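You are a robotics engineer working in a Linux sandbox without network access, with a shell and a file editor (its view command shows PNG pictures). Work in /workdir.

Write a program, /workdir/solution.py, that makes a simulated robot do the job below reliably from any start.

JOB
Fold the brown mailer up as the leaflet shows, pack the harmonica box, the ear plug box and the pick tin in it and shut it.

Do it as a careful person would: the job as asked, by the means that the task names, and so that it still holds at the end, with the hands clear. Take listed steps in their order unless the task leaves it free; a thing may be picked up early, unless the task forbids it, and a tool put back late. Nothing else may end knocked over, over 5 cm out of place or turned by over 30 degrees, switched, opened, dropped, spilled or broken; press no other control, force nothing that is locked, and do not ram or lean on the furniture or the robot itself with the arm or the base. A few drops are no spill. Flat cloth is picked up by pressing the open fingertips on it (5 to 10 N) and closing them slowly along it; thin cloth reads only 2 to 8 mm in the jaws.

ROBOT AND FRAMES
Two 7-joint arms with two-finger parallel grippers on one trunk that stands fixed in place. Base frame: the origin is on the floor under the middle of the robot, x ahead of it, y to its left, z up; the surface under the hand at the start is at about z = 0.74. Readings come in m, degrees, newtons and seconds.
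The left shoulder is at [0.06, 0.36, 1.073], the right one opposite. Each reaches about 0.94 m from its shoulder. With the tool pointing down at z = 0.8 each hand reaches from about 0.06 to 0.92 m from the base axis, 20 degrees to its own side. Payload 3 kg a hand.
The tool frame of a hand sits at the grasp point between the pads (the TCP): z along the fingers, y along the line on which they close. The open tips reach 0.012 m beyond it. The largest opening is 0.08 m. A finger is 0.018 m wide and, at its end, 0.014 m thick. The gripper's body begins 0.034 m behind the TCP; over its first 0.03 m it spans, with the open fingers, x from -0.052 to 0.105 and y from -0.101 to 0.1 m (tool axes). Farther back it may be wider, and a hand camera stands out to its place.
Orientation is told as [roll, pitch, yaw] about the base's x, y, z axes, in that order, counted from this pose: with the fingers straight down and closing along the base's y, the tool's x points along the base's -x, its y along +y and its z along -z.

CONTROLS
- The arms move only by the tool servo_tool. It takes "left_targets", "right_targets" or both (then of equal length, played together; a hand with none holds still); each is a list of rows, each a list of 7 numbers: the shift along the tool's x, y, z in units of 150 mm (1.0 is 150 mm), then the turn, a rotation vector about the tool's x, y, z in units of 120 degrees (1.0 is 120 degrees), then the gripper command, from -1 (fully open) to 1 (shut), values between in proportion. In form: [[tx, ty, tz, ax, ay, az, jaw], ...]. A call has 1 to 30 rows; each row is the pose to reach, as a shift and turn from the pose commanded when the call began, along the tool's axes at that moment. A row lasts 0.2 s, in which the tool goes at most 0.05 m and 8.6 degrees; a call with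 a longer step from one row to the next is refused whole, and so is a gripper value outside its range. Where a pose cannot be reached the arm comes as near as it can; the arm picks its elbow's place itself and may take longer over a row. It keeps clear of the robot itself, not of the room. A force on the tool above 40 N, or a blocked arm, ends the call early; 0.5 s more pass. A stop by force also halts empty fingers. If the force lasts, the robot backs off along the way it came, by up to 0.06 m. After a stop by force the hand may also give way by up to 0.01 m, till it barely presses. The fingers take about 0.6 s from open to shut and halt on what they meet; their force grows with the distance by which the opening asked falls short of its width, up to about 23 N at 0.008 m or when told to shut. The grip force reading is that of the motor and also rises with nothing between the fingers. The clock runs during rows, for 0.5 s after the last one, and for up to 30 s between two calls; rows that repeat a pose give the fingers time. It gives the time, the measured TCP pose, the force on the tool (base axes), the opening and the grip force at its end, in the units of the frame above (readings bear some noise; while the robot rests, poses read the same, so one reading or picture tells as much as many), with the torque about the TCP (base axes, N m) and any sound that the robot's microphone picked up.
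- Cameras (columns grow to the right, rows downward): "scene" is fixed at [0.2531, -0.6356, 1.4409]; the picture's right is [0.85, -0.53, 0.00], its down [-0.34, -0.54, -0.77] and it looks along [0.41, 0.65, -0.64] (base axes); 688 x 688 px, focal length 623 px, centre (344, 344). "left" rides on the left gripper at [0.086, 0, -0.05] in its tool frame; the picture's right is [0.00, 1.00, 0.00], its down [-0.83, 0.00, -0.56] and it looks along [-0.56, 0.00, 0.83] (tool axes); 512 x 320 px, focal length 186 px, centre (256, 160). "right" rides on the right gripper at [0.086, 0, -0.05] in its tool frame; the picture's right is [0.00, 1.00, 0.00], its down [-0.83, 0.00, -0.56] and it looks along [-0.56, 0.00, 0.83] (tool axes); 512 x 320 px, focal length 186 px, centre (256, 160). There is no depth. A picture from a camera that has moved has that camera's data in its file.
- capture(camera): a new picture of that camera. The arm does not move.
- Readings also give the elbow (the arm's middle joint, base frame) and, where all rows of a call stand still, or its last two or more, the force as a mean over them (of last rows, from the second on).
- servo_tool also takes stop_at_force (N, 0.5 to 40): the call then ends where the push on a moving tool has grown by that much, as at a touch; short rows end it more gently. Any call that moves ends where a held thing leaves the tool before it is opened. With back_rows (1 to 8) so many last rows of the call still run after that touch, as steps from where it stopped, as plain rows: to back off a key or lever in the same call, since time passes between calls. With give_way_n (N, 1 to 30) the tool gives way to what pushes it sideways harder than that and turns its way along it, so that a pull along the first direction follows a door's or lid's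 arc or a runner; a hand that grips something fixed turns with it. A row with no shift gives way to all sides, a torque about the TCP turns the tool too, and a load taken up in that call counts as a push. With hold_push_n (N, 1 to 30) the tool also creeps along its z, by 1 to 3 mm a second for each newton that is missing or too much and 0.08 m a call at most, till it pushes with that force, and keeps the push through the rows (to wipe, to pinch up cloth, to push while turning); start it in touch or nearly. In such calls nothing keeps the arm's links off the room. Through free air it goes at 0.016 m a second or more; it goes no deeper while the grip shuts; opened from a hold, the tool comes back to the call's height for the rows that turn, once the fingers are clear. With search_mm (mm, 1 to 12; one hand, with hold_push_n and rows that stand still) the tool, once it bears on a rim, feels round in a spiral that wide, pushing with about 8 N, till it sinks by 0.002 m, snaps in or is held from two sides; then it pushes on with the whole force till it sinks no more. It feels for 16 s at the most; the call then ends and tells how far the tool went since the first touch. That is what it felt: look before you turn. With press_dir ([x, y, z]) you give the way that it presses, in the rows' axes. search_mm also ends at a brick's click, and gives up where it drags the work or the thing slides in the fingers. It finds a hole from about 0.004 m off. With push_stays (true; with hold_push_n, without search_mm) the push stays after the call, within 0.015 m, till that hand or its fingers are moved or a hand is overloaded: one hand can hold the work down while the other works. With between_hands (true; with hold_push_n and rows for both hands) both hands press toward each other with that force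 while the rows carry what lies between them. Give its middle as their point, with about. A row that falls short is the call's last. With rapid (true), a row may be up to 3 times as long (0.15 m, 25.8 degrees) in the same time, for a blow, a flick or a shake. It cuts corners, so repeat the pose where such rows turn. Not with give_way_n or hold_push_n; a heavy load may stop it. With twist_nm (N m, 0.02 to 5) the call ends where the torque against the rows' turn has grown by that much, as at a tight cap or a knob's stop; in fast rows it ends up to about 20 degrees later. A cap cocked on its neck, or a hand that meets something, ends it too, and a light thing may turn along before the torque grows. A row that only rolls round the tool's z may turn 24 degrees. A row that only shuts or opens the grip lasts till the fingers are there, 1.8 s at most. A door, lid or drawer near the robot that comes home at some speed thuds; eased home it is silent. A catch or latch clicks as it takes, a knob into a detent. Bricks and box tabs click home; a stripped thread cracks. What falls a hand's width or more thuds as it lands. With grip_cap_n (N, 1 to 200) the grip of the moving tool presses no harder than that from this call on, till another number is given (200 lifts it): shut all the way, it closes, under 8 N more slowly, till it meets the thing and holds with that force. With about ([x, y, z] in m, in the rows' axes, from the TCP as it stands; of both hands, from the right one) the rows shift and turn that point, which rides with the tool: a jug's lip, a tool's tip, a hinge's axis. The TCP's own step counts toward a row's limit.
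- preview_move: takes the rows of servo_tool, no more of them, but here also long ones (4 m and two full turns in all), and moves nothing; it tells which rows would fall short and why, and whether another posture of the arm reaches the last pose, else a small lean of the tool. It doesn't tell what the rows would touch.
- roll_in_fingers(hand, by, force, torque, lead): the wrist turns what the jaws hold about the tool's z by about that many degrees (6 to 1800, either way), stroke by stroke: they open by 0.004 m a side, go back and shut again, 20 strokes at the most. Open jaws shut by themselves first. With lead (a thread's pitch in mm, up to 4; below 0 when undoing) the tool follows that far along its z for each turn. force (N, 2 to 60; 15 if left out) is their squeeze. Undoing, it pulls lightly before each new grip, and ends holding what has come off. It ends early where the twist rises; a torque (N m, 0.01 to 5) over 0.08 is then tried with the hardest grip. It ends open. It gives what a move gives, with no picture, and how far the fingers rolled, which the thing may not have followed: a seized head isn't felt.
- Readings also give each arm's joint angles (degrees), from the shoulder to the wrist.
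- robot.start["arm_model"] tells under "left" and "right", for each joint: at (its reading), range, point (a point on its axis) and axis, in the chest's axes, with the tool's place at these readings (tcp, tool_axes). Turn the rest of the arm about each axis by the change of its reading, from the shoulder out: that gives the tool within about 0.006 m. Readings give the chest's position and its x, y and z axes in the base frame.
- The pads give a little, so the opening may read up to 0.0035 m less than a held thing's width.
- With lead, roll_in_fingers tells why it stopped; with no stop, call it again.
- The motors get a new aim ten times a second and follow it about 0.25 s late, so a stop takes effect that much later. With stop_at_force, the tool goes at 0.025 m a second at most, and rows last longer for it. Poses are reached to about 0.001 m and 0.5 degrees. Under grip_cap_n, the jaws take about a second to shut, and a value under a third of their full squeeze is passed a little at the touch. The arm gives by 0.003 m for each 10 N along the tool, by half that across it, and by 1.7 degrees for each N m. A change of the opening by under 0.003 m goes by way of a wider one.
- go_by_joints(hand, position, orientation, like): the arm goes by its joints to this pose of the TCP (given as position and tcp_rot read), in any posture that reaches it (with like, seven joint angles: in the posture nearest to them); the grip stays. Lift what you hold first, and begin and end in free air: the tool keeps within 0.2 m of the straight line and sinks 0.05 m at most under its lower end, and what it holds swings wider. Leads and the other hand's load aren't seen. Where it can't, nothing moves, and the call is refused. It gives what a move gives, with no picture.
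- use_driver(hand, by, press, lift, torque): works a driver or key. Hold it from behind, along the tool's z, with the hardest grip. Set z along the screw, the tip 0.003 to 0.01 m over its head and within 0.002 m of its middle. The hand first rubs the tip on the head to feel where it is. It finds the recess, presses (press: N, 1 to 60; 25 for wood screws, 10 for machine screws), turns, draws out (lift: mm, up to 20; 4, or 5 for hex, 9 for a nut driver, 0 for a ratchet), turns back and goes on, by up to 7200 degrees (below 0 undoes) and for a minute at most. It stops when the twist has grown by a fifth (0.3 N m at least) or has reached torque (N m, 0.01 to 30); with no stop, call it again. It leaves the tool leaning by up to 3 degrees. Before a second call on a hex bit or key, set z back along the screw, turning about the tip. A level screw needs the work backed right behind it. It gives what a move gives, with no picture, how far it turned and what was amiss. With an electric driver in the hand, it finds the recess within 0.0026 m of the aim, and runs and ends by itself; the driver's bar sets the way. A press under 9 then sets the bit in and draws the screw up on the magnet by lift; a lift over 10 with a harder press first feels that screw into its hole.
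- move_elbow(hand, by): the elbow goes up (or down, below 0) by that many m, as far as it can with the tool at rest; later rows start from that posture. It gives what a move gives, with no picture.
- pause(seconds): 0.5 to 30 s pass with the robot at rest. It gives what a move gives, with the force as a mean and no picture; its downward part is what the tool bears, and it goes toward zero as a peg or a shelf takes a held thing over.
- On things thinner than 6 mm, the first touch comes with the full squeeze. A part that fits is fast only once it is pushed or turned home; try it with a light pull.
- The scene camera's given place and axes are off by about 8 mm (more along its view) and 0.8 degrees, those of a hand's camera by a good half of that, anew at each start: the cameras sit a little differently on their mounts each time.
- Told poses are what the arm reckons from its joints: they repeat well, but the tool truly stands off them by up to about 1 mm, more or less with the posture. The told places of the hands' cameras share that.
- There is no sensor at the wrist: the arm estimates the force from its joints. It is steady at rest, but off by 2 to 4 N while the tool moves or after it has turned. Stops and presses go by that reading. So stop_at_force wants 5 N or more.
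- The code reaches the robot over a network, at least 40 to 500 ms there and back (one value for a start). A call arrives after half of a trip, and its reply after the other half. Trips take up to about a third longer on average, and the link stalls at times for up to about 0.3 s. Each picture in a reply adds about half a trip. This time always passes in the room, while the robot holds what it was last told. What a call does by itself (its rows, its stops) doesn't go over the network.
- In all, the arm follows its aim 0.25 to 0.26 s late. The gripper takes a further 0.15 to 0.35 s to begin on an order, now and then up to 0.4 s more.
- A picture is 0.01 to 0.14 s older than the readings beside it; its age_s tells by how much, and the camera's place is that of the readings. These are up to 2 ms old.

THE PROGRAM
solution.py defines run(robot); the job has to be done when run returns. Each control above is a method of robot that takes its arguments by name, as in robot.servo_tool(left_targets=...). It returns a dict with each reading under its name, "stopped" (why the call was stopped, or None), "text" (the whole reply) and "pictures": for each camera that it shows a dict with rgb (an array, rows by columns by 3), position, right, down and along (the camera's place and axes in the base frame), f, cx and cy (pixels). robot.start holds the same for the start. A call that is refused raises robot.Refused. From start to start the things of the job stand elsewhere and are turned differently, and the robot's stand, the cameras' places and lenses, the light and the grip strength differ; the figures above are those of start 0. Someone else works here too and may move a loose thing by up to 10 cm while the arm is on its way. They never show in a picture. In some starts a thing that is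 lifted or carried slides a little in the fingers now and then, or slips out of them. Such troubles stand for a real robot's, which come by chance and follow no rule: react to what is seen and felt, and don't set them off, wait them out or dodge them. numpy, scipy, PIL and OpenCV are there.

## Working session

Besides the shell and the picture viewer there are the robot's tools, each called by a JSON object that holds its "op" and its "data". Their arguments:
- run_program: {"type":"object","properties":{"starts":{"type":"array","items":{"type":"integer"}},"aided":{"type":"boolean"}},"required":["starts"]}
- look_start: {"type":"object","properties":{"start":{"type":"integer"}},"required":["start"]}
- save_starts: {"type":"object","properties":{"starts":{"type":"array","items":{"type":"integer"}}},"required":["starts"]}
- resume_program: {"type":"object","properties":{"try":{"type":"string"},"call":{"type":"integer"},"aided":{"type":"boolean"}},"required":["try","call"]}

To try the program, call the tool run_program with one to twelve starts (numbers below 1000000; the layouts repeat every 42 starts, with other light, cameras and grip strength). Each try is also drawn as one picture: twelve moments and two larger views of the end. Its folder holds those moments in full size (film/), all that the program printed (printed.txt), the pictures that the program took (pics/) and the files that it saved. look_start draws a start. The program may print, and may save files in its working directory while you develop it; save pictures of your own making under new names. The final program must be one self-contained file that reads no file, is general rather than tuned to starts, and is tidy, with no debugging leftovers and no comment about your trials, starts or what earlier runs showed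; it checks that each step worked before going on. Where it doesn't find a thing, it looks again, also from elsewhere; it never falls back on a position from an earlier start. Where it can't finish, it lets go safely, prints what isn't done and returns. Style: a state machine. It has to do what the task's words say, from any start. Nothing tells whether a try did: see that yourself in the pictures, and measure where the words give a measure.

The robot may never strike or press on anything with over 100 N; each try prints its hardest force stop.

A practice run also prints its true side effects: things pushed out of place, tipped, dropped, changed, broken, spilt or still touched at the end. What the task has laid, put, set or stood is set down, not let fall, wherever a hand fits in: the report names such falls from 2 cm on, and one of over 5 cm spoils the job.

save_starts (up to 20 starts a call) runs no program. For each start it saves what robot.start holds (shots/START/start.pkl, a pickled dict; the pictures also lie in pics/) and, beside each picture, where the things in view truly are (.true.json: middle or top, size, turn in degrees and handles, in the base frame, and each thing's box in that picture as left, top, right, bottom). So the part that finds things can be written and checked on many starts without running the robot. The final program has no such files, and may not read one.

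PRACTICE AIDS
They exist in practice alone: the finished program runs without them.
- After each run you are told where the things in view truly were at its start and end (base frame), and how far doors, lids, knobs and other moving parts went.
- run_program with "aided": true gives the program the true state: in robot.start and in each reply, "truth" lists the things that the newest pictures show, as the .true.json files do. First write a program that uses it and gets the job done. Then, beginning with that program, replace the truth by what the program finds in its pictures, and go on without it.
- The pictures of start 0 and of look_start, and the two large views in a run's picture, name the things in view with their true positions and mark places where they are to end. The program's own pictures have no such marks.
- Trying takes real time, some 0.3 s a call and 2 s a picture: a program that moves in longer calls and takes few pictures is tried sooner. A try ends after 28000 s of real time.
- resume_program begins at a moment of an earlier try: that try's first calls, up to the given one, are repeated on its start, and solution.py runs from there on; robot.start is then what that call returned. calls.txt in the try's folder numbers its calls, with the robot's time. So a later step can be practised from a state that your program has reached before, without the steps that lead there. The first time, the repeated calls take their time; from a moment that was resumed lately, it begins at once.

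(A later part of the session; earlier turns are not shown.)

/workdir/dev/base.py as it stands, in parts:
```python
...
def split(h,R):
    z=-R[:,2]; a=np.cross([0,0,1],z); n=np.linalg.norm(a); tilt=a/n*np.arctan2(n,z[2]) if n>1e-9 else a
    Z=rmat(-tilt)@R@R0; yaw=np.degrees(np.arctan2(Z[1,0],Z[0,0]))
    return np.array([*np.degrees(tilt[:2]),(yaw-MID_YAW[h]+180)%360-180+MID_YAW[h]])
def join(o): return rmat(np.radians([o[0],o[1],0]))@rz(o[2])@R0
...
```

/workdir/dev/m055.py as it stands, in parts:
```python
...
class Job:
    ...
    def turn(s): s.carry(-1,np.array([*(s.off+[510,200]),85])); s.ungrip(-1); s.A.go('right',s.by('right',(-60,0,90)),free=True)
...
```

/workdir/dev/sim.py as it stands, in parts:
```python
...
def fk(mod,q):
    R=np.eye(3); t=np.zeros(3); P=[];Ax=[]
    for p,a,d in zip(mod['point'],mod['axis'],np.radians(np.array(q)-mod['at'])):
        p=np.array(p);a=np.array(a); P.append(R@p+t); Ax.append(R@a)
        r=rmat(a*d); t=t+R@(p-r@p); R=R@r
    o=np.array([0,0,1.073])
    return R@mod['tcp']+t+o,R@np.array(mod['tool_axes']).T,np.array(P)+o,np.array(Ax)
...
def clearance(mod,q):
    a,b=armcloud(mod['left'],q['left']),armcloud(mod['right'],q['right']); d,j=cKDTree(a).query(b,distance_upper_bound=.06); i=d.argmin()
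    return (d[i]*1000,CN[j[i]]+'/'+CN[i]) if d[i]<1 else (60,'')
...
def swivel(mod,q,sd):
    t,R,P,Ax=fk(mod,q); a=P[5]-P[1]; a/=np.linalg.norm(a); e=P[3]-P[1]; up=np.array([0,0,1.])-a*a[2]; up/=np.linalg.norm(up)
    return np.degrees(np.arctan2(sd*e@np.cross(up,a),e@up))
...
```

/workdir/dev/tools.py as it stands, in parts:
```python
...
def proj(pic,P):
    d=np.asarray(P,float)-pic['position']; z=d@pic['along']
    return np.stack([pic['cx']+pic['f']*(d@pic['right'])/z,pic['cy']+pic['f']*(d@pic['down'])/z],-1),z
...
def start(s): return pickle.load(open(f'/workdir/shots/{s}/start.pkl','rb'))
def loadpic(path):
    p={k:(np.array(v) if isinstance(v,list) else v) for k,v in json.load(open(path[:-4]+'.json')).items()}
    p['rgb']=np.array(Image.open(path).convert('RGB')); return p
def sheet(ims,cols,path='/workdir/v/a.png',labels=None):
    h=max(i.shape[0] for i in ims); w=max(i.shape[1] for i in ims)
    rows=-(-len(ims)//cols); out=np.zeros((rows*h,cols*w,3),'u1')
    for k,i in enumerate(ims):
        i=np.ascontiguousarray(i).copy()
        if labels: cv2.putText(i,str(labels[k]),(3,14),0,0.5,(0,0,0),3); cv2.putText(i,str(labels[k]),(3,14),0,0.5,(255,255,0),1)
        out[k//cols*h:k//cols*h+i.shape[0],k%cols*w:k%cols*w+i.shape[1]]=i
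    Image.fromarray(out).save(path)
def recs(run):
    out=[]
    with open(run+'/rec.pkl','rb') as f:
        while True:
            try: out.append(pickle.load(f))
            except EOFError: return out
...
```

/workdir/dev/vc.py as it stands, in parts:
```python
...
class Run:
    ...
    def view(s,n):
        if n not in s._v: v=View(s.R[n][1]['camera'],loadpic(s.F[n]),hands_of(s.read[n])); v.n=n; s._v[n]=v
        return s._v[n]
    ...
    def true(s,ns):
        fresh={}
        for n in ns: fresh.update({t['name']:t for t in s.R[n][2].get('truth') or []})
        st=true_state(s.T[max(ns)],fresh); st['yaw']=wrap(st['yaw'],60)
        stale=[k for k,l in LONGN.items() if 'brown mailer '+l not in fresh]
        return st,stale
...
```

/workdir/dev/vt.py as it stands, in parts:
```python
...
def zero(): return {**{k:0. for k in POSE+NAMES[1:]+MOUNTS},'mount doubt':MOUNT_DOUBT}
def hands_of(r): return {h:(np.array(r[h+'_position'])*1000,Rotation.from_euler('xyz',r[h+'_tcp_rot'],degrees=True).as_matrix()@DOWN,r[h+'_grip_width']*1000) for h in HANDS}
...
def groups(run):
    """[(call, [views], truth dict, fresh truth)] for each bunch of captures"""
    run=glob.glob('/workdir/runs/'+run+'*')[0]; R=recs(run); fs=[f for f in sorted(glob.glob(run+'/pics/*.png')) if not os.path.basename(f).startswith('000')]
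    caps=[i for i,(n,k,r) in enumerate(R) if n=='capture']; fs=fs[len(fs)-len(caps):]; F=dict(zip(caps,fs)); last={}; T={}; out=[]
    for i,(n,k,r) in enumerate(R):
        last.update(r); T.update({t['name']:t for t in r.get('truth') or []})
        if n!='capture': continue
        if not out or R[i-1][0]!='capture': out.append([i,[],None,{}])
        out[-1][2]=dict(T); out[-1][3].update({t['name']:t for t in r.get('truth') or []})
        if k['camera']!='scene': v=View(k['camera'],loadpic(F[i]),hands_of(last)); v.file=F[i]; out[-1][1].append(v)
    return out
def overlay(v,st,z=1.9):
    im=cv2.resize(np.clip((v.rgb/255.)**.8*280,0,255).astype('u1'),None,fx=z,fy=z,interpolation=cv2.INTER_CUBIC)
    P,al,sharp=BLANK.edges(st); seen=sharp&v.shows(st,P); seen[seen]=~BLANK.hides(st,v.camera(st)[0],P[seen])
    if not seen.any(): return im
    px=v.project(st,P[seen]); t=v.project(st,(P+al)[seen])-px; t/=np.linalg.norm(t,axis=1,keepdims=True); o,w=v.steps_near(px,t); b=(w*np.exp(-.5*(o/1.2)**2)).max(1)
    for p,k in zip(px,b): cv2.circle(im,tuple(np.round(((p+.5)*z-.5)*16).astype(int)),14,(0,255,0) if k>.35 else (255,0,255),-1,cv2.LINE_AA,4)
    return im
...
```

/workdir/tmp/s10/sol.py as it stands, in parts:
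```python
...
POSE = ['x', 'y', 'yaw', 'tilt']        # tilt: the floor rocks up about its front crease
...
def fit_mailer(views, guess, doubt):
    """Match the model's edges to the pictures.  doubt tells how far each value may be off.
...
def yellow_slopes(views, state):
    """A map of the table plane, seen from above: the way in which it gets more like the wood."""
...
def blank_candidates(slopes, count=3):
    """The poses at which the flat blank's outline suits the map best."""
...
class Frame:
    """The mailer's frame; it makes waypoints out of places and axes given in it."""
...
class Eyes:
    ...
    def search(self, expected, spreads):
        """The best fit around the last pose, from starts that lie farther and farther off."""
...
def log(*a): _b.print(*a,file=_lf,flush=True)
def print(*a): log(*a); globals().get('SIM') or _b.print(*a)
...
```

```bash
cd /workdir && cat > tmp/q.py <<'EOF'
from tools import *
import re,sim
for d in sorted(glob.glob('/workdir/runs/057_*'))+sorted(glob.glob('/workdir/runs/056_*')):
    L=open(d+'/log.txt').read(); m=re.search(r'  14\.10 #(\d+)',L)
    if not m: continue
    R=recs(d); n=int(m[1]); mod=R[0][2]['arm_model']
    pose=re.findall(r'\| (\d+ \d+)',L[:m.start()])[-1]
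    for k in (n,n+1,n+2):
        r=R[k][2]; q={h:np.array(r[h+'_joint angles']) for h in ('left','right')}
        if k==n+1: print(d[-8:],pose,'L',q['left'].round(),'R',q['right'].round(),f"psi {sim.swivel(mod['left'],q['left'],1):.0f} {sim.swivel(mod['right'],q['right'],-1):.0f}",end=' ')
        if k>n: c=sim.clearance(mod,q); print(f'{c[0]:.0f} {c[1]}',end=' ')
    print()
EOF
dev/py tmp/q.py; sed -n 29,73p dev/sim.py | cut -c1-240
```

```text
start106 534 294 L [-11.  20.   8. 142.  -9.  17.   4.] R [-75. -82. 108.  96. 117.  68. -90.] psi 3 -72 20 body/blk 21 body/blk 
start107 494 176 L [ 17.  18.  -3. 148.   3.  14.  12.] R [ -68.  -66.  112.  120.  114.   65. -108.] psi -1 -59 18 body/blk 25 body/blk 
start114 480 213 L [ 46.  18. -30. 148.  47.  20. -29.] R [ -64.  -72.  110.  118.  117.   66. -101.] psi -9 -65 25 body/blk 60  
_start85 475 257 L [  2.  14.   2. 153.  16.  13. -11.] R [-62. -82. 106. 111. 122.  70. -92.] psi 1 -75 24 body/blk 20 body/blk 
_start87 494 341 L [-33.  19.  20. 148. -24.  15.   8.] R [-72. -81. 110.  92. 116.  63. -84.] psi 6 -71 19 body/blk 25 body/blk 
_start89 484 350 L [-41.  19.  26. 149. -30.  16.  12.] R [-71. -81. 110.  92. 115.  62. -83.] psi 8 -70 20 body/blk 26 body/blk 
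_start90 461 164 L [ 17.  15.   0. 153.   4.  11.  14.] R [ -65.  -60.  114.  126.  113.   61. -111.] psi 0 -53 22 body/blk 22 body/blk 
_start93 540 249 L [  3.  21.   1. 141.  -1.  18.   4.] R [-76. -74. 112. 103. 113.  66. -97.] psi 0 -64 19 body/blk 26 body/blk 
_start98 480 207 L [ 52.  19. -35. 148.  51.  22. -31.] R [ -65.  -71.  110.  118.  117.   66. -102.] psi -11 -64 26 body/blk 60  
_start45 489 336 L [ -9.  17.   1. 150.  -0.  13.  -8.] R [-70. -83. 108.  94. 118.  64. -84.] psi 0 -73 20 body/blk 25 body/blk 
_start47 473 356 L [-66.  24.  45. 149. -52.  21.  27.] R [-70. -81. 110.  92. 115.  62. -83.] psi 17 -70 21 body/blk 23 body/blk 
_start48 448 148 L [ 30.  14.  -7. 156.  12.  10.  23.] R [ -60.  -78.  104.  129.  120.   83. -115.] psi -2 -74 20 body/blk 24 body/blk 
_start51 537 246 L [  2.  21.   1. 142.  -1.  17.   5.] R [-75. -74. 112. 103. 114.  66. -98.] psi 1 -65 19 body/blk 26 body/blk 
_start68 475 220 L [  8.  15.   1. 153.   2.  12.   6.] R [-61. -78. 107. 117. 121.  71. -97.] psi 0 -72 19 body/blk 21 body/blk 
def slab(P,t=1.5): return np.array([(x,y,z) for x,y in P for z in(-t,t)],float)
def stack(L): return np.array([(sx*x,y,z) for z,x,y0,y1 in L for sx in(-1,1) for y in(y0,y1)],float)
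def cyl(r,z0,z1,n=12): return np.array([(r*np.cos(a),r*np.sin(a),z) for a in np.arange(n)*2*np.pi/n for z in(z0,z1)])
def box(c,h,R=np.eye(3)): return np.array([(a,b,d) for a in(-1,1) for b in(-1,1) for d in(-1,1)])*h@R.T+c
Rs=rmat([0,np.radians(55),0])
HAND={'body':stack([(-34,17,-92,92),(-40,21,-101,100),(-85,26,-103,100),(-104,31,-96,70)]),'l7':cyl(44,-108,-290),
 'pilot':stack([(-108,22,-88,0),(-140,22,-88,0)]),
 'blk':box([-40,0,-65],[12,16,21]),'cam':box([86,0,-50],[14,14,14],Rs),'stalk':box([52,0,-74],[5,5,35],Rs)}
FING={'tip':stack([(12,8.7,0,13.5),(-6,8.8,0,14.5)]),'root':stack([(-6,8.8,8,14.5),(-27,10.5,17,26),(-36,10.5,17,26)])}
ITEMS={'harmonica box':(106,32,22,.05,(40,70,170)),'ear plug box':(68,48,18,.02,(40,150,70)),'pick tin':(61,37,17,.02,(200,40,40))}
class Refused(Exception): pass
def fk(mod,q):
    R=np.eye(3); t=np.zeros(3); P=[];Ax=[]
    for p,a,d in zip(mod['point'],mod['axis'],np.radians(np.array(q)-mod['at'])):
        p=np.array(p);a=np.array(a); P.append(R@p+t); Ax.append(R@a)
        r=rmat(a*d); t=t+R@(p-r@p); R=R@r
    o=np.array([0,0,1.073])
    return R@mod['tcp']+t+o,R@np.array(mod['tool_axes']).T,np.array(P)+o,np.array(Ax)
def ik(mod,q,p,R):
    rg=np.array(mod['range']); q=np.array(q,float); mid=rg.mean(1); hw=(rg[:,1]-rg[:,0])/2
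    for it in range(40):
        t,Rc,P,Ax=fk(mod,q); e=np.r_[p-t,0.3*rvec(R@Rc.T)]
        if it>1 and np.abs(e).max()<3e-4: break
        J=np.vstack([np.cross(Ax,t-P).T,0.3*Ax.T]); Ji=J.T@np.linalg.inv(J@J.T+1e-4*np.eye(6))
        g=-np.sign(q-mid)*np.radians(np.maximum(0,np.abs(q-mid)-hw+20))*.12*(it<1)
        if it<1 and mod['point'][1][1]>0: g[2]-=np.radians(np.clip(q[2]-5,-8,8))*.3
        q=np.clip(q+np.clip(np.degrees(Ji@e+(np.eye(7)-Ji@J)@g),-12,12),rg[:,0],rg[:,1])
    return q,np.linalg.norm(e)
from scipy.spatial import cKDTree
def cloud(V,step):
    H=ConvexHull(V); out=[]
    for a,b,c in V[H.simplices]:
        n=int(max(np.linalg.norm(a-b),np.linalg.norm(a-c),np.linalg.norm(b-c))/step)+1
        out+=[a+(b-a)*i/n+(c-a)*j/n for i in range(n+1) for j in range(n+1-i)]
    out=np.array(out); return out[np.unique(np.round(out/step),axis=0,return_index=True)[1]]/1000
CL={k:cloud(V,14) for k,V in {**HAND,'tip':box([0,0,-11],[9,20,23]),'wrist':cyl(52,-125,50),'fore':cyl(55,0,390)}.items()}; CN=np.concatenate([[k]*len(v) for k,v in CL.items()])
def zto(z): z=z/np.linalg.norm(z); x=np.cross(z,[.3,.1,.9]); x/=np.linalg.norm(x); return np.array([x,np.cross(z,x),z])
def armcloud(mod,q):
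    t,R,P,Ax=fk(mod,q)
    return np.vstack([v@zto(Ax[5])+P[5] if k=='wrist' else v@zto(P[3]-P[5])+P[5] if k=='fore' else v@R.T+t for k,v in CL.items()])
def clearance(mod,q):
    a,b=armcloud(mod['left'],q['left']),armcloud(mod['right'],q['right']); d,j=cKDTree(a).query(b,distance_upper_bound=.06); i=d.argmin()
    return (d[i]*1000,CN[j[i]]+'/'+CN[i]) if d[i]<1 else (60,'')
class Sim:
    Refused=Refused
```

```bash
cd /workdir && cat dev/jt.py | cut -c1-300; cat > tmp/q.py <<'EOF'
from tools import *
import re,sim,sys
h=sys.argv[1]; out={}
for s in sys.argv[2:]:
    d=glob.glob(f'/workdir/runs/{s}')[0]; L=open(d+'/log.txt').read(); R=recs(d); mod=R[0][2]['arm_model'][h]; last={}
    for st,k,n in re.findall(r'\n  (\d+)\.(\d+) #(\d+)',L): last[int(st)]=int(n)
    for st,n in last.items():
        q=np.array(R[n][2][h+'_joint angles']); out.setdefault(st,[]).append(' '.join(f'{x:4.0f}' for x in q)+f" p{sim.swivel(mod,q,1 if h=='left' else -1):3.0f}")
for st,o in out.items():
    if st<16: print(f'{st:2d}',' | '.join(o))
EOF
dev/py tmp/q.py left 057_start98 057_start85 057_start89
```

```text
import sys,re; from tools import *
def tags(d): return {int(l.split('#')[1].split()[0]):l.split()[0] for l in open(d+'/log.txt') if re.match(r'  \d+\.\d+ #',l)}
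if __name__=='__main__':
  for d in sys.argv[2:]:
    R=recs(d); h=sys.argv[1]; last=None; o=[]; rg=np.array(R[0][2]['arm_model'][h]['range'])
    for n,t in tags(d).items():
        q=R[n][2].get(h+'_joint angles')
        if q is None: continue
        q=np.array(q); m=np.minimum(q-rg[:,0],rg[:,1]-q)
        if last is None or abs(q-last)[[0,2]].max()>18 or (m.min()<8 and abs(q-last).max()>10): o.append(t+':'+','.join(f'{x:.0f}'+'!'*bool(k<8) for x,k in zip(q,m))); last=q
    print(d[-2:],*o)
  print(rg.tolist())
 0  -57   50   77  132  -76   52 -110 p 48 |  -80   48   80  141  -76   47 -124 p 47 |  -90   49   76  134  -72   46 -145 p 47
 2  -40   67   57  117  -60   35  -48 p 54 |  -52   65   61  115  -52   63 -118 p 54 |  -69   61   56  121  -47   40  -79 p 48
 3  -40   67   57  117  -60   35  -48 p 54 |  -52   65   61  115  -52   63 -118 p 54 |  -69   61   56  120  -47   40  -80 p 48
 4  -82    3   64  134   -4   44 -134 p  3 |  -86   18   56  122  -20   50 -137 p 16
 5   25   -5  -36  141   -5   43 -127 p  3 |   21   -4  -38  141   -4   43 -134 p  3 |  -90    6   64  133   -8   45 -140 p  6
 6   12   22  -31  116   23   72 -189 p-12 |   11   26  -36  113   23   74 -195 p-15 |  -74   41   52  102  -22   79 -170 p 31
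 7   19   33  -44  116   74   86   35 p-22 |   16   41  -48  106   74   95   33 p-29 |  -51   37   21  100   38   76   47 p 12
 8   21   -5  -36  144   16   45 -119 p  3 |    6   -2  -28  141   17   48 -126 p  1 |  -79    8   48  132    9   52 -128 p  6
 9   42   13  -28  154   78   27 -151 p -6 |   22   10  -17  156   71   26 -154 p -3 |  -66   17   50  156   29   19 -137 p 13
10   42   13  -28  154   79   27 -151 p -6 |   22   10  -16  156   71   26 -154 p -3 |  -66   17   50  156   29   19 -136 p 13
11   40    0  -38  155   42   31 -126 p -0 |   16    0  -24  155   38   34 -131 p -0 |  -72    7   50  149   22   36 -131 p  6
12  -10   33  -22  126   62   96   14 p-12 |  -22   34  -16  121   55   97   16 p -9 |  -83   51   41  110   21   85   40 p 31
13    9   -7  -21  148   -4   39   -9 p  2 |   -4   -4  -14  145   -2   39  -18 p  1 |  -91    5   64  137   -7   41  -24 p  4
14  128   32 -121  146   40   58  -22 p-29 |   11    2   -7  154    1   24    1 p -0 |  -50    4   40  152   -6   24   -5 p  3
15   10   12  -11  152   69   40 -155 p -2 |  -63   19   44  150   37   34 -144 p 13
 1 -105   52   93  137  -66   56 -150 p 53
```

```bash
cd /workdir && grep -A8 "^-- 7" runs/057_start115/log.txt | cut -c1-200; grep -A3 "^-- 7" runs/057_start116/log.txt | cut -c1-200; grep "survey " runs/057_start11[56]/log.txt | grep corner| cut -c1-200; cat > tmp/q.py <<'EOF'
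from tools import *
import sim
d='/workdir/runs/057_start115'; R=recs(d); T={}
for c,k,r in R:
    for t in r.get('truth') or []: T[t['name']]=t
for n,t in T.items():
    if 'mailer ' not in n or 'leaflet' in n: print({k:v for k,v in t.items() if k not in('box',)})
for n,(c,k,r) in enumerate(R):
    if r.get('stopped'): print(n,r['left_position'],r['left_tcp_rot'],r['left_joint angles'],r['stopped'][:150]); t,Rr,P,Ax=sim.fk(R[0][2]['arm_model']['left'],r['left_joint angles']); print((P[3:]*1000).round(),Ax[5].round(2))
print(sorted(glob.glob(d+'/film/*')))
EOF
dev/py tmp/q.py | cut -c1-420 | head -40
```

```text
-- 7 raise the back wall #62
  7.1 #63 t=168 L0 r3 
  7.2 #64 t=170 L0 r3  NOTE stopped in row 7 (left hand): the force on the tool passed its limit at 40 N 
  7.3 #65 t=174 L0 r3  | 492 297 0 0 NOTE stopped in row 19 (left hand): the force on the tool passed its limit at 40 N 
  7.4 #66 t=179 L0 r3  | 493 296 0 0 NOTE stopped in row 17 (left hand): the force on the tool passed its limit at 40 N 
Stopped at "raise the back wall": a hand is blocked.
Not done: raise the back wall, set the back wall, fold the right front ear, fold the right back ear, fold the left front ear, fold the left back ear, straighten the back wall, roll in the left wall, r
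  7.5 #67 t=183 L10 r3  | 491 296 0 0 NOTE stopped in row 14 (left hand): the force on the tool passed its limit at 45 N 
  7.6 #68 t=187 L10[-2 -1 -7] R3  NOTE stopped in row 15 (left hand): the force on the tool passed its limit at 40 N 
-- 7 raise the back wall #49
  7.1 #50 t=113 L0 r3 
  7.2 #51 t=115 L4[-6 -3 4] r3  | 476 249 0 0 NOTE stopped in row 7 (left hand): the force on the tool passed its limit at 43 N 
  7.3 #52 t=118 L0 r3  | 475 249 0 0 NOTE stopped in row 13 (left hand): the force on the tool passed its limit at 42 N 
runs/057_start115/log.txt:  survey 488.1 137.4 112.4 true 488.0 137.0 113.0 corner [252. 424.] {'e': '283 -163 77', 'p': '514 -87 129', 'h': '408 -126 50'}
runs/057_start116/log.txt:  survey 416.0 131.5 -6.2 true 415.0 131.0 -6.0 corner [248. 376.] {'e': '338 -176 62', 'p': '521 -61 13', 'h': '488 -180 36'}
{'name': 'brown mailer', 'centre': [0.47, 0.294, 0.763], 'size': [0.176, 0.098, 0.003], 'yaw': -97.0, 'tilt': 26, 'foot_top_z': [0.741, 0.786]}
{'name': 'harmonica box', 'centre': [0.409, -0.128, 0.751], 'size': [0.106, 0.032, 0.022], 'yaw': -129.0, 'tilt': 0, 'foot_top_z': [0.74, 0.762]}
{'name': 'ear plug box', 'centre': [0.288, -0.165, 0.749], 'size': [0.068, 0.048, 0.018], 'yaw': 75.0, 'tilt': 0, 'foot_top_z': [0.74, 0.758]}
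{'name': 'pick tin', 'centre': [0.496, -0.14, 0.748], 'size': [0.061, 0.037, 0.017], 'yaw': -62.0, 'tilt': 0, 'foot_top_z': [0.74, 0.757]}
{'name': 'mailer leaflet', 'centre': [0.699, -0.225, 0.873], 'size': [0.42, 0.193, 0.265], 'yaw': -90.0, 'tilt': 0, 'foot_top_z': [0.74, 1.005]}
{'name': 'folded blue baby shirt', 'centre': [0.445, -0.295, 0.77], 'size': [0.163, 0.178, 0.02], 'yaw': -89.0, 'tilt': 0, 'foot_top_z': [0.76, 0.78]}
{'name': 'folded grey baby shirt', 'centre': [0.453, -0.292, 0.75], 'size': [0.163, 0.178, 0.02], 'yaw': -91.0, 'tilt': 0, 'foot_top_z': [0.738, 0.762]}
{'name': 'door lever', 'centre': [0.821, 0.611, 1.021], 'handles': [[0.743, 0.642, 1.022]], 'moves': 'turns', 'axis': [-1.0, 0.0, 0.0], 'pivot': [0.801, 0.572, 1.02], 'now': -0.0, 'shut_open': [0.0, 40.0]}
64 [0.6979, 0.4607, 0.8415] [-0.5, 55.0, 97.7] [-23.2, 44.8, 1.8, 92.7, 55.3, 72.2, 43.6] stopped in row 7 (left hand): the force on the tool passed its limit at 40 N (the readings are from after the stop); the commanded pose is now the mea
[[ 319.  468. 1239.]
 [ 619.  583. 1012.]
 [ 619.  583. 1012.]
 [ 686.  541.  899.]] [-0.77  0.29 -0.57]
65 [0.7047, 0.4587, 0.8328] [-6.2, 54.6, 96.4] [-23.3, 44.3, 2.8, 95.2, 59.2, 67.0, 40.3] stopped in row 19 (left hand): the force on the tool passed its limit at 40 N (the readings are from after the stop); the commanded pose is now the me
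[[ 318.  467. 1242.]
 [ 612.  573. 1004.]
 [ 612.  573. 1004.]
 [ 685.  538.  891.]] [-0.79  0.22 -0.58]
66 [0.7063, 0.4577, 0.8312] [-9.3, 55.1, 96.2] [-24.0, 43.5, 3.7, 97.3, 62.2, 64.5, 38.1] stopped in row 17 (left hand): the force on the tool passed its limit at 40 N (the readings are from after the stop); the commanded pose is now the me
[[ 315.  468. 1246.]
 [ 605.  569. 1001.]
 [ 605.  569. 1001.]
 [ 680.  537.  889.]] [-0.8   0.16 -0.58]
67 [0.6935, 0.4938, 0.9453] [1.9, 58.8, 104.2] [-27.3, 35.5, 1.5, 94.1, 56.5, 79.9, 50.7] stopped in row 14 (left hand): the force on the tool passed its limit at 45 N (the readings are from after the stop); the commanded pose is now the me
[[ 284.  473. 1282.]
 [ 598.  624. 1101.]
 [ 598.  624. 1101.]
 [ 676.  577.  997.]] [-0.72  0.25 -0.65]
68 [0.6942, 0.4913, 0.9525] [5.6, 62.4, 107.7] [-28.5, 36.3, 2.1, 93.1, 58.4, 83.0, 51.9] stopped in row 15 (left hand): the force on the tool passed its limit at 40 N (the readings are from after the stop); the commanded pose is now the me
[[ 284.  478. 1279.]
 [ 598.  632. 1099.]
 [ 598.  632. 1099.]
 [ 676.  578.  999.]] [-0.71  0.21 -0.67]
69 [0.6898, 0.492, 0.9503] [5.3, 60.7, 106.8] [-28.0, 35.7, 1.6, 93.8, 57.1, 82.3, 51.8] stopped in row 15 (left hand): the force on the tool passed its limit at 40 N (the readings are from after the stop); the commanded pose is now the me
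[[ 283.  476. 1282.]
 [ 596.  630. 1101.]
 [ 596.  630. 1101.]
 [ 673.  578.  998.]] [-0.72  0.24 -0.66]
['/workdir/runs/057_start115/film/00_0s.png', '/workdir/runs/057_start115/film/01_12s.png', '/workdir/runs/057_start115/film/02_32s.png', '/workdir/runs/057_start115/film/03_44s.png', '/workdir/runs/057_start115/film/04_57s.png', '/workdir/runs/057_start115/film/05_72s.png', '/workdir/runs/057_start115/film/06_94s.png', '/workdir/runs/057_start115/film/07_109s.png', '/workdir/runs/057_start115/film/08_128s.png', '/wo
```

View /workdir/runs/057_start115/film.png

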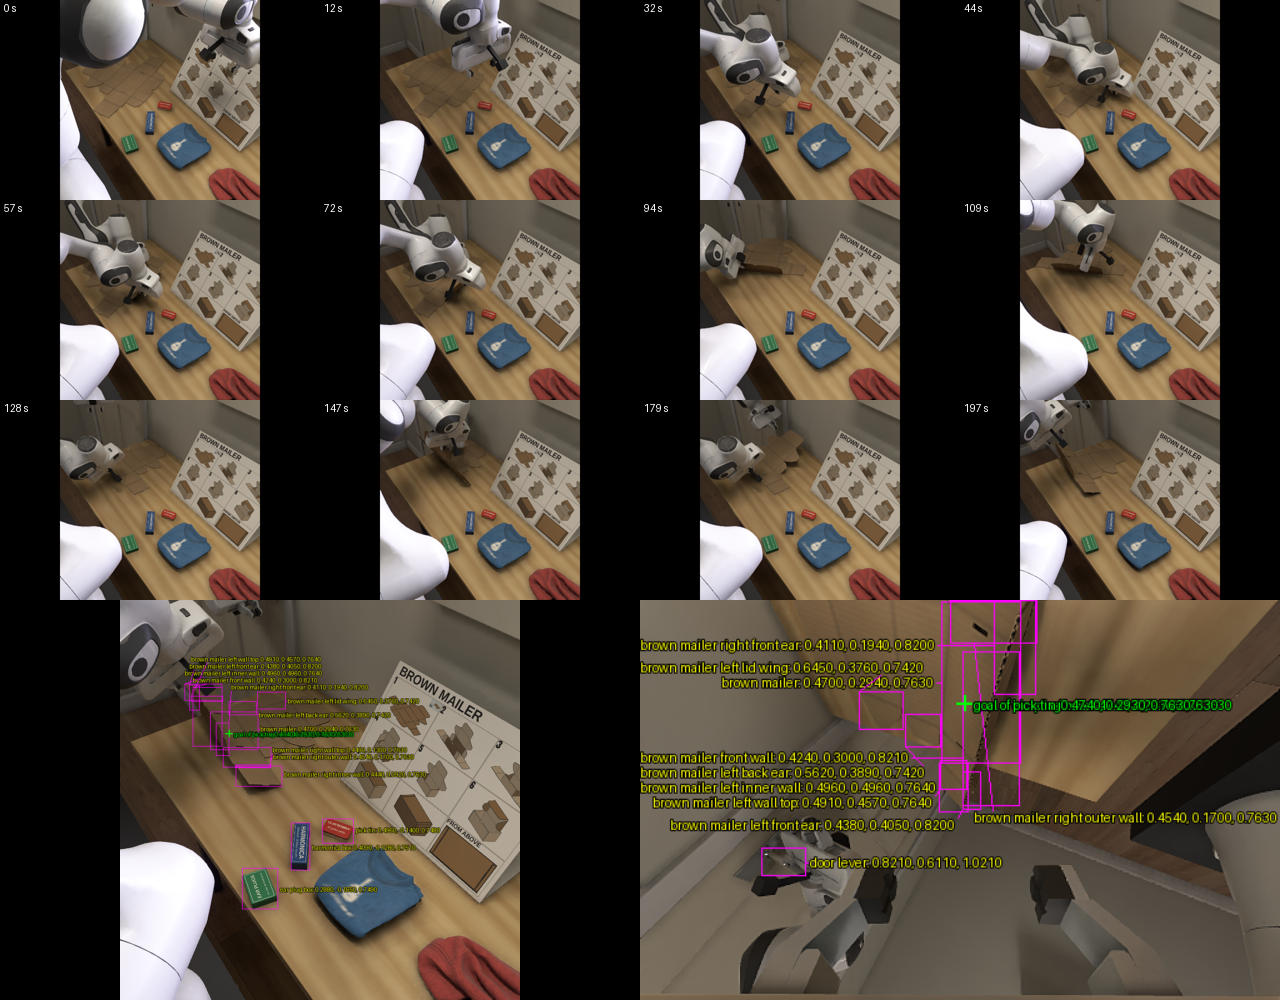

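```bash
cd /workdir && grep -n "'wall'" dev/sim.py | cut -c1-400; cat > tmp/q.py <<'EOF'
from tools import *
d='/workdir/runs/057_start115'; fs=sorted(glob.glob(d+'/pics/*.png')); ims=[];lab=[]
pts={'pivot':(.801,.572,1.02),'h':(.743,.642,1.022),'c':(.255,.43,.74),'b800':(.8,.43,.74),'b855':(.855,.43,.74),'d':(.801,.5,.74),'d0':(.801,.5,0),'d1':(.801,.5,1.02)}
for f in fs:
    p=loadpic(f); uv,z=proj(p,np.array(list(pts.values()))); H,W=p['rgb'].shape[:2]; ok=(z>0)&(uv>0).all(1)&(uv<(W,H)).all(1)
    if ok[[0,3,5]].all() or (ok[[3,5]].all() and 'scene' in f):
        im=cv2.resize(p['rgb'],None,fx=1.3,fy=1.3); im=(255*(im/255)**.7).astype('u1')
        for k,u,o in zip(pts,uv*1.3,ok):
            if o: cv2.circle(im,tuple(u.astype(int)),2,(255,0,0),-1); cv2.putText(im,k,tuple(u.astype(int)),0,.4,(255,255,0),1)
        ims.append(im[:416,:666]); lab.append(f[-14:])
print(lab); sheet(ims[:2]+ims[-2:],2,labels=lab[:2]+lab[-2:])
EOF
dev/py tmp/q.py
```

```text
['/000_scene.png', '/070_right.png', '/083_right.png']
```

View /workdir/v/a.png

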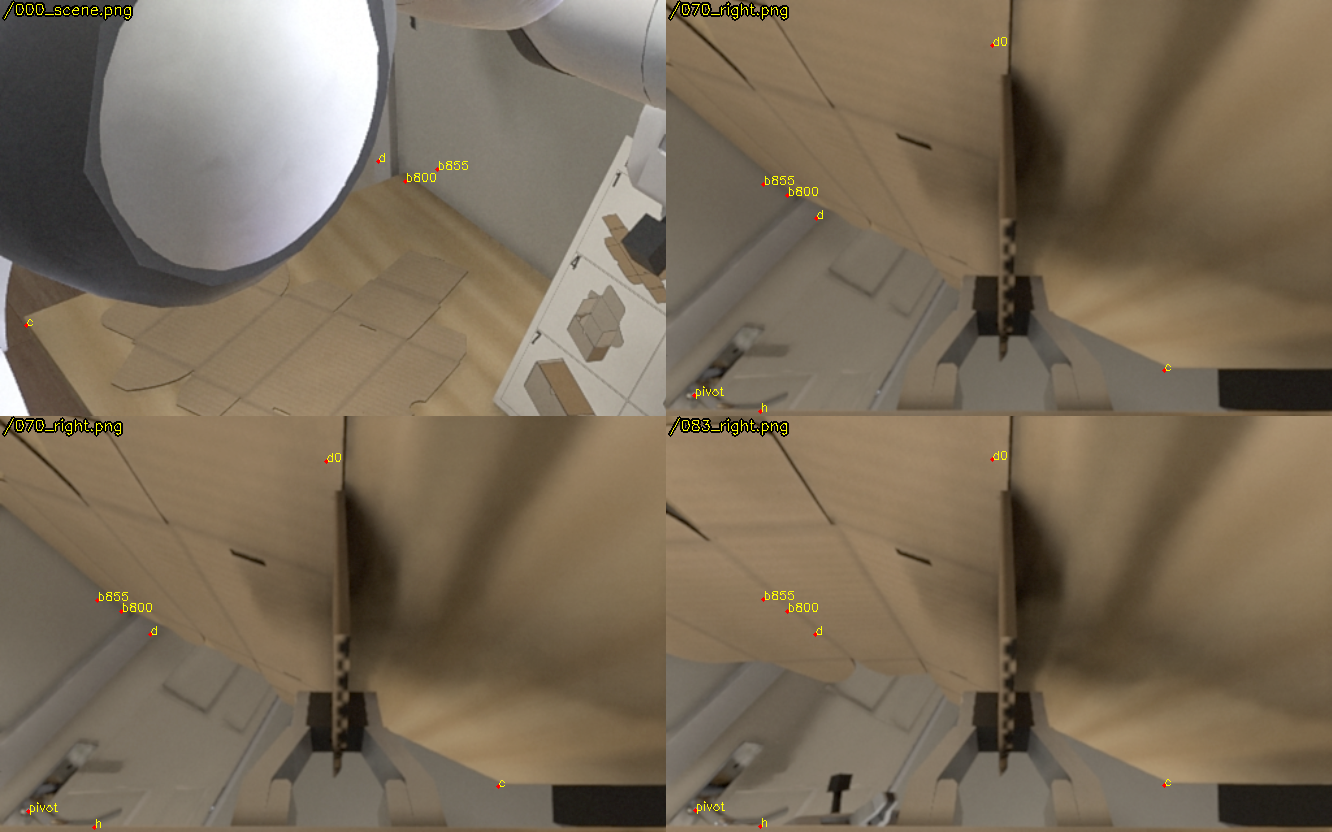

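```bash
cd /workdir && sed -n 1,48p runs/057_start104/log.txt | cut -c1-150; grep "2\.[0-9]* .*R0\[" runs/057_start104/log.txt | cut -c1-120; grep -A32 "^-- 2" runs/057_start90/log.txt | grep "R0\[\|meas\|err" | head -14 | cut -c1-120
```

```text
-- 0 survey #0
  0.1 #1 t=2 l80 R80  | 642 135 140 0
  0.2 #2 t=6 l80 r80 
  0.3 #3 t=7 L80 r80 
  0.4 #4 t=10 l80 r80 
  0.5 #7 t=15 L80 R80 
  0.6 #10 t=21 L80 r80 
  survey 641.6 135.7 139.9 true 642.0 135.0 140.0 corner [352. 376.] {'e': '399 -66 120', 'p': '622 -81 175', 'h': '509 -142 170'}
-- 1 make room at the front edge #11
  1.1 #12 t=24 L80 r80 
  1.2 #13 t=30 l80 R80 
  1.3 #14 t=36 l80 R80  | 570 197 140 0
  AGAIN make room at the front edge survey
-- 0 survey #14
  0.4 #15 t=39 l80 R80 
  0.5 #16 t=43 l80 r80 
  0.6 #17 t=48 L80 r80 
  0.7 #18 t=52 l80 r80 
  0.8 #21 t=56 L80 R80 
  0.9 #24 t=62 L80 r80 
  survey 569.7 197.4 -39.9 true 570.0 197.0 140.0 corner [352. 384.] {'e': '399 -66 121', 'p': '622 -81 -5', 'h': '508 -141 170'}
-- 1 make room at the front edge #25
-- 2 pry up the front wall #25
  2.1 #26 t=66 l80 R0 
  2.2 #27 t=68 L50 r0 
  2.3 #28 t=71 L50[2 3 15] r0 
  2.4 #29 t=73 l50[3 2 15] R0 
  loc #31 q=0.52 v2 0.2s moved 1 -1 -0 err 0.9 -0.3 -180.2
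  2.5 #32 t=76 l50[3 2 14] R0 
  2.6 #33 t=79 l50[3 2 14] R0 
  2.7 #34 t=83 l50[3 2 14] R0 
  2.8 #35 t=86 l50[3 2 13] R0 
  loc #37 q=0.56 v2 0.2s moved 0 0 0 err 1.2 -0.3 -180.1
  meas FW=-0 true 0
  AGAIN pry up the front wall False
-- 2 pry up the front wall #37
  2.9 #38 t=88 l50[3 2 15] R0 
  loc #40 q=0.52 v2 0.2s moved 0 0 0 err 1.2 -0.3 -180.1
  2.10 #41 t=90 l50[3 1 14] R0 
  2.11 #42 t=94 l50[4 2 14] R0[-4 3 5] 
  2.12 #43 t=98 l50[3 1 14] R0 
  2.13 #44 t=100 l50[4 2 15] R0 
  loc #46 q=0.56 v2 0.2s moved 0 -0 0 err 1.2 -0.4 -180.1
  meas FW=-0 true 0
  AGAIN pry up the front wall False
-- 2 pry up the front wall #46
  2.14 #47 t=102 l50[3 2 16] R0 
  loc #49 q=0.53 v2 0.2s moved 0 -0 0 err 1.3 -0.4 -180.1
  2.11 #42 t=94 l50[4 2 14] R0[-4 3 5] 
  2.21 #60 t=123 l50[5 2 14] R0[-6 3 5]  | 570 196 140 0
  2.31 #78 t=154 l50[6 2 15] R0[-5 4 4] 
  loc #17 q=0.56 v2 0.2s moved -0 -0 0 err -1.2 -0.6 0.1
  loc #23 q=0.56 v2 0.1s moved -0 -0 0 err -1.3 -0.8 0.1
  meas FW=0 true -0
  loc #26 q=0.57 v2 0.2s moved 0 0 -0 err -1.1 -0.7 0.0
  2.11 #28 t=46 l50[-4 -4 25] R0[-11 -4 3] 
  loc #32 q=0.60 v2 0.2s moved 1 0 0 err -1.2 -0.3 0.5
  meas FW=5 true 5
  loc #35 q=0.63 v2 0.2s moved 0 -0 0 err -1.1 -0.4 0.5
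  2.16 #37 t=59 l50[-4 -2 25] R0[-11 -2 2]  | 498 14 17 0
  2.17 #38 t=62 l50[-3 -2 24] R0[-7 -2 -1] FW=38 | 498 14 18 0
  loc #41 q=0.58 v2 0.2s moved 0 0 0 err -1.7 -0.3 -0.4
  meas FW=13 true 13
  3.1 #42 t=70 l50[-3 -2 24] R0[-10 -4 3] FW=43
  3.2 #43 t=74 l50[-3 -3 24] R0[-6 -0 5] FW=118 | 499 14 18 0
```

```bash
cd /workdir && cat > tmp/q.py <<'EOF'
from vc import *
import re
for d in sorted(glob.glob('/workdir/runs/057_*')):
    if '104' in d: continue
    r=Run(d.split('/')[-1]); L=open(d+'/log.txt').read()
    for m in re.finditer(r'loc #\d+.*\n  2\.\d+ #(\d+) .*R0.*\n  2\.\d+ #(\d+) .*R0.*\n  2\.\d+ #\d+.*\n  2\.',L):
        n=int(m[2]); o=[]
        for k in (n-1,n,n+1):
            rd=r.read[k]; st,_=r.true([k]); tcp,ax,g=hands_of(rd)['right']; F=Frame(st['x'],st['y'],st['yaw']); a=F.turn.T@ax
            c=(tcp+ax@(8.7,12.8*np.sign(a[0,1]),12)-F.origin)@F.turn; f=np.array(rd['right_wrist_force'])@F.turn
            if k==n-1: f0=f
            o.append(f"out {-49-c[0]:.1f} z {c[2]:.1f} F {(f-f0).round()} FW {st['front']:.0f}")
        print(d[-3:],*o,sep=' | ')
r=Run('057_start104'); V=[r.view(n) for n in r.caps if 18<n<26]; sl=yellow_slopes(V[:2],zero()); C=blank_candidates(sl); doubt = {'x': 6, 'y': 6, 'yaw': 2.5}
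for p in C+[dict(x=570,y=197,yaw=140)]:
    for vs in (V[:2],V): f=fit_mailer(vs,{**zero(),**p},doubt); print(p,f.merit,f.quality,[round(f.state[k]) for k in POSE])
sheet([overlay(v,f.state,1) for v in V]+[r.view(n).rgb for n in r.caps[:1]],3)
EOF
dev/py tmp/q.py
```

```text
106 | out 82.6 z 6.4 F [0. 0. 0.] FW -0 | out 72.1 z 1.7 F [-7. -2.  2.] FW -0 | out 60.1 z 40.4 F [-8. -3.  1.] FW 32
107 | out 80.7 z 6.6 F [0. 0. 0.] FW -0 | out 72.5 z 1.8 F [-10.  -3.   4.] FW -0 | out 59.3 z 42.0 F [-8. -2.  1.] FW 34
114 | out 83.4 z 6.3 F [0. 0. 0.] FW -0 | out 72.7 z 1.9 F [-10.   3.   0.] FW -0 | out 59.9 z 41.8 F [-9.  1.  1.] FW 34
115 | out 82.8 z 5.9 F [0. 0. 0.] FW 0 | out 73.0 z 1.6 F [-4.  1.  0.] FW 0 | out 59.9 z 41.9 F [-3.  4. -3.] FW 34
116 | out 81.8 z 5.7 F [0. 0. 0.] FW -0 | out 72.7 z 1.9 F [-6. -2. -1.] FW -0 | out 60.2 z 41.5 F [-7. -2. -2.] FW 33
t85 | out 81.8 z 6.4 F [0. 0. 0.] FW -0 | out 72.9 z 1.8 F [-8. -1. -0.] FW -0 | out 56.0 z 41.5 F [-0.  1. -2.] FW 10
t87 | out 81.5 z 6.4 F [0. 0. 0.] FW -0 | out 72.8 z 1.8 F [-5. -0.  2.] FW -0 | out 60.6 z 40.9 F [-7. -1.  1.] FW 33
t89 | out 82.3 z 6.2 F [0. 0. 0.] FW -0 | out 73.3 z 1.6 F [-8.  5.  3.] FW -0 | out 60.1 z 41.3 F [-8.  4.  3.] FW 33
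t90 | out 82.8 z 6.8 F [0. 0. 0.] FW -0 | out 70.6 z 1.7 F [-1.  0.  1.] FW -0 | out 56.5 z 42.4 F [-0. -1. -1.] FW -0
t90 | out 83.3 z 6.2 F [0. 0. 0.] FW -0 | out 73.8 z 1.0 F [-9. -2.  0.] FW -0 | out 57.9 z 41.0 F [-1. -1. -2.] FW 5
t90 | out 83.3 z 6.2 F [0. 0. 0.] FW 5 | out 73.9 z 1.9 F [-8.  1.  0.] FW 4 | out 58.7 z 41.7 F [-4. -0. -3.] FW 38
t93 | out 80.8 z 6.4 F [0. 0. 0.] FW -0 | out 72.4 z 1.5 F [-10.  -2.   4.] FW -0 | out 59.6 z 41.5 F [-8. -4.  0.] FW 34
t98 | out 82.3 z 6.3 F [0. 0. 0.] FW -0 | out 74.6 z 1.9 F [-13.   4.   1.] FW -0 | out 61.1 z 42.1 F [-9.  1.  1.] FW 34
{'x': np.float64(576.0), 'y': np.float64(196.0), 'yaw': -40.0} 88.53388298517065 0.3312586410361582 [575, 193, -40, 0]
{'x': np.float64(576.0), 'y': np.float64(196.0), 'yaw': -40.0} 334.8376306066403 0.40880482937247964 [570, 197, -40, 0]
{'x': np.float64(540.0), 'y': np.float64(-160.0), 'yaw': -12.0} -99.92409051267428 0.13117317042732243 [536, -162, -10, 0]
{'x': np.float64(540.0), 'y': np.float64(-160.0), 'yaw': -12.0} -156.89530560406146 0.11326409999656968 [535, -155, -10, 0]
{'x': np.float64(604.0), 'y': np.float64(36.0), 'yaw': -24.0} -149.35428768540442 0.11043916122476997 [601, 36, -26, 0]
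{'x': np.float64(604.0), 'y': np.float64(36.0), 'yaw': -24.0} -283.7304005518147 0.08025843588958573 [615, 43, -24, 0]
{'x': 570, 'y': 197, 'yaw': 140} 294.99742395749337 0.5296503606147478 [574, 193, 140, 0]
{'x': 570, 'y': 197, 'yaw': 140} 678.485249061459 0.5540565458516745 [569, 198, 140, 0]
```

View /workdir/v/a.png

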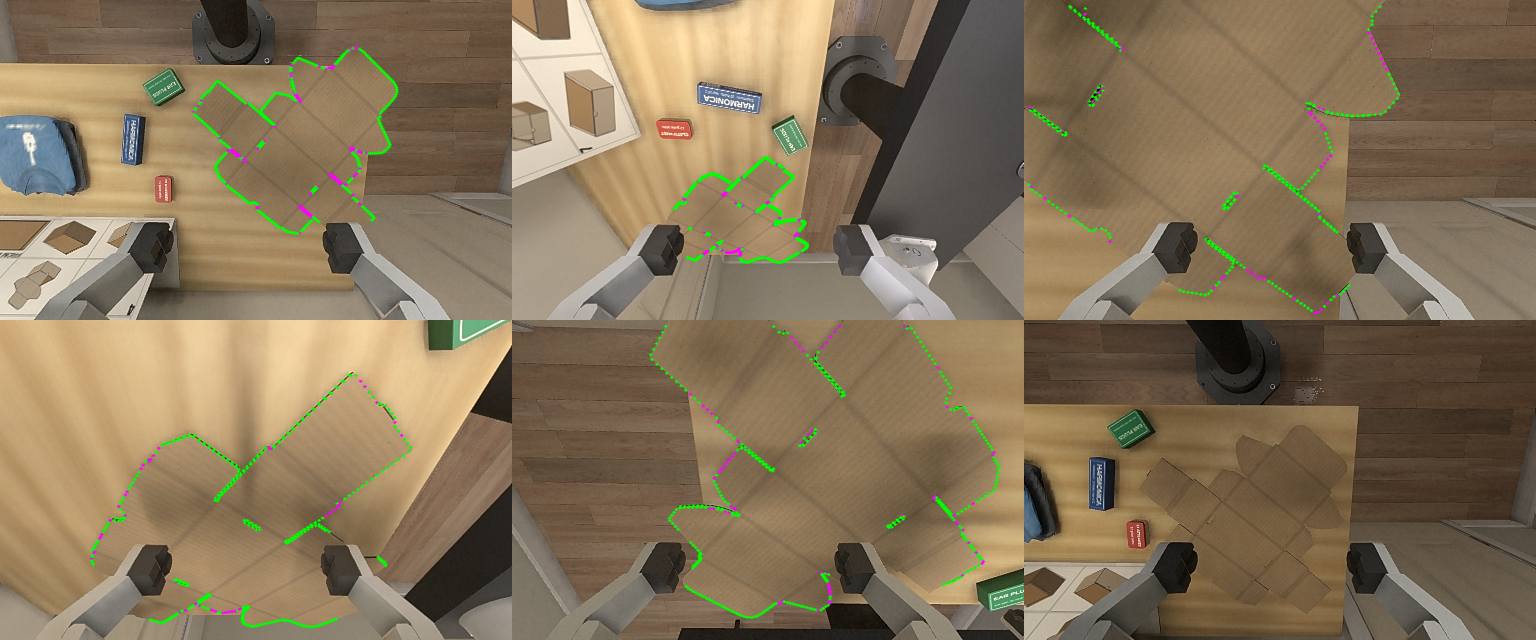

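```bash
cd /workdir && grep -A26 -m1 "^-- 21" runs/057_start87/log.txt | cut -c1-110; grep "21.4[0-4]" runs/057_start89/log.txt | cut -c1-170;  echo; grep -A34 -m1 "^-- 22" runs/057_start106/log.txt | cut -c1-130; echo; grep -A9 -m1 "^-- 20" runs/057_start85/log.txt | cut -c1-110; grep -A22 -m1 "^-- 20" runs/057_start90/log.txt | grep "thing\|loc" | cut -c1-110; grep "meas RW" runs/057_start*/log.txt | cut -c10-
```

```text
-- 21 pack the pick tin #225
  21.1 #226 t=619 l50 R80 
  thing pick tin 672 -7 79 true 671 -8 748 79 0
  21.2 #228 t=623 l50 R75 
  21.3 #229 t=624 l50 R75 
  thing pick tin 674 -9 79 true 671 -8 748 79 0
  21.4 #231 t=627 l50 R75 
  thing pick tin 676 -9 80 true 671 -8 748 79 0
  21.5 #233 t=631 l50 R60 
  21.6 #234 t=633 l50 R60 
  21.7 #235 t=639 l50 R80 
  AGAIN pack the pick tin False
-- 21 pack the pick tin #235
  21.8 #236 t=640 l50 R80 
  thing pick tin 611 46 -0 true 610 45 748 180 0
  21.9 #238 t=643 l50 R75 
  21.10 #239 t=644 l50 R75 
  thing pick tin 611 48 0 true 610 45 748 180 0
  21.11 #241 t=647 l50 R75 
  thing pick tin 611 50 0 true 610 45 748 180 0
  21.12 #243 t=651 l50 R60 
  21.13 #244 t=652 l50 R60 
  21.14 #245 t=656 l50 R80 
  AGAIN pack the pick tin False
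-- 21 pack the pick tin #245
  21.15 #246 t=658 l50 R80 
  thing pick tin 611 48 179 true 610 46 748 180 0
  21.40 #316 t=720 l50 R60 
  21.41 #317 t=721 l50 R60 
  21.42 #318 t=723 l50 R0  NOTE stopped in row 8 (right hand): the held thing left the tool
  21.43 #319 t=726 l50 R44  NOTE stopped in row 9 (right hand): the force on the tool passed its limit at 40 N 
  21.44 #320 t=730 l50 R80 

-- 22 pack the harmonica box #244
  22.1 #245 t=583 l50 R80 
  thing harmonica box 664 -144 8 true 663 -144 751 8 0
  22.2 #247 t=587 l50 R56 
  22.3 #248 t=588 l50 R56 
  thing harmonica box 666 -144 9 true 663 -144 751 8 0
  22.4 #250 t=590 l50 R56 
  thing harmonica box 665 -144 8 true 663 -144 751 8 0
  22.5 #252 t=593 l50 R31 
  22.6 #253 t=594 l50 R31 
  22.7 #254 t=597 l50 R0  NOTE heard: thud NOTE stopped in row 14 (right hand): the held thing left the tool
  22.8 #255 t=603 l50 R0 
  22.9 #256 t=604 l50 R80 
  thing harmonica box None true 616 -6 751 3 0
  AGAIN pack the harmonica box False
-- 22 pack the harmonica box #257
  22.10 #258 t=607 l50 R80 
  thing harmonica box 616 -2 7 true 616 -6 751 3 0
  22.11 #260 t=610 l50 R56 
  22.12 #261 t=612 l50 R56 
  thing harmonica box 619 -6 3 true 616 -6 751 3 0
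  22.13 #263 t=614 l50 R56 
  thing harmonica box 619 -6 3 true 616 -6 751 3 0
  22.14 #265 t=617 l50 R32 
  22.15 #266 t=618 l50 R32 
  22.16 #267 t=621 l50 R32 
  loc #269 q=0.59 v2 0.3s moved 1 -0 -0 err 1.7 -0.0 0.0
  thing harmonica box 553 194 176 true 552 194 854 -4 0
  22.17 #270 t=625 l50 R32 
  22.18 #271 t=627 l50 R38 
  22.19 #272 t=629 l50 R80 
  thing harmonica box 555 193 176 true 553 194 772 -4 0
-- 23 bring the lid over #273
  23.1 #274 t=632 l50 R80 
  23.2 #275 t=636 l50 r80 

-- 20 pack the ear plug box #221
  20.1 #222 t=571 l50 R80 
  thing ear plug box 427 -73 8 true 426 -72 749 8 0
  20.2 #224 t=575 l50 R72 
  20.3 #225 t=576 l50 R72 
  thing ear plug box 450 -28 15 true 453 -22 749 16 0
  20.4 #227 t=578 l50 R72 
  AGAIN pack the ear plug box False
-- 20 pack the ear plug box #227
  20.5 #228 t=581 l50 R80 
  thing ear plug box 352 -170 83 true 353 -172 749 -97 0
  thing ear plug box 353 -166 83 true 353 -172 749 -97 0
  thing ear plug box 352 -165 84 true 353 -172 749 -97 0
  loc #250 q=0.56 v2 0.3s moved 1 2 0 err 0.1 1.8 0.2
  thing ear plug box 458 203 86 true 459 201 855 -95 0
  thing ear plug box None true 461 206 752 -94 0
  thing ear plug box None true 461 206 752 -94 0
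  thing ear plug box None true 461 206 752 -94 0
start106/log.txt:  meas RW=92 true 94
start107/log.txt:  meas RW=95 true 94
start85/log.txt:  meas RW=94 true 93
start87/log.txt:  meas RW=98 true 95
start89/log.txt:  meas RW=92 true 92
start90/log.txt:  meas RW=26 true 26
start90/log.txt:  meas RW=94 true 94
start93/log.txt:  meas RW=94 true 94
```

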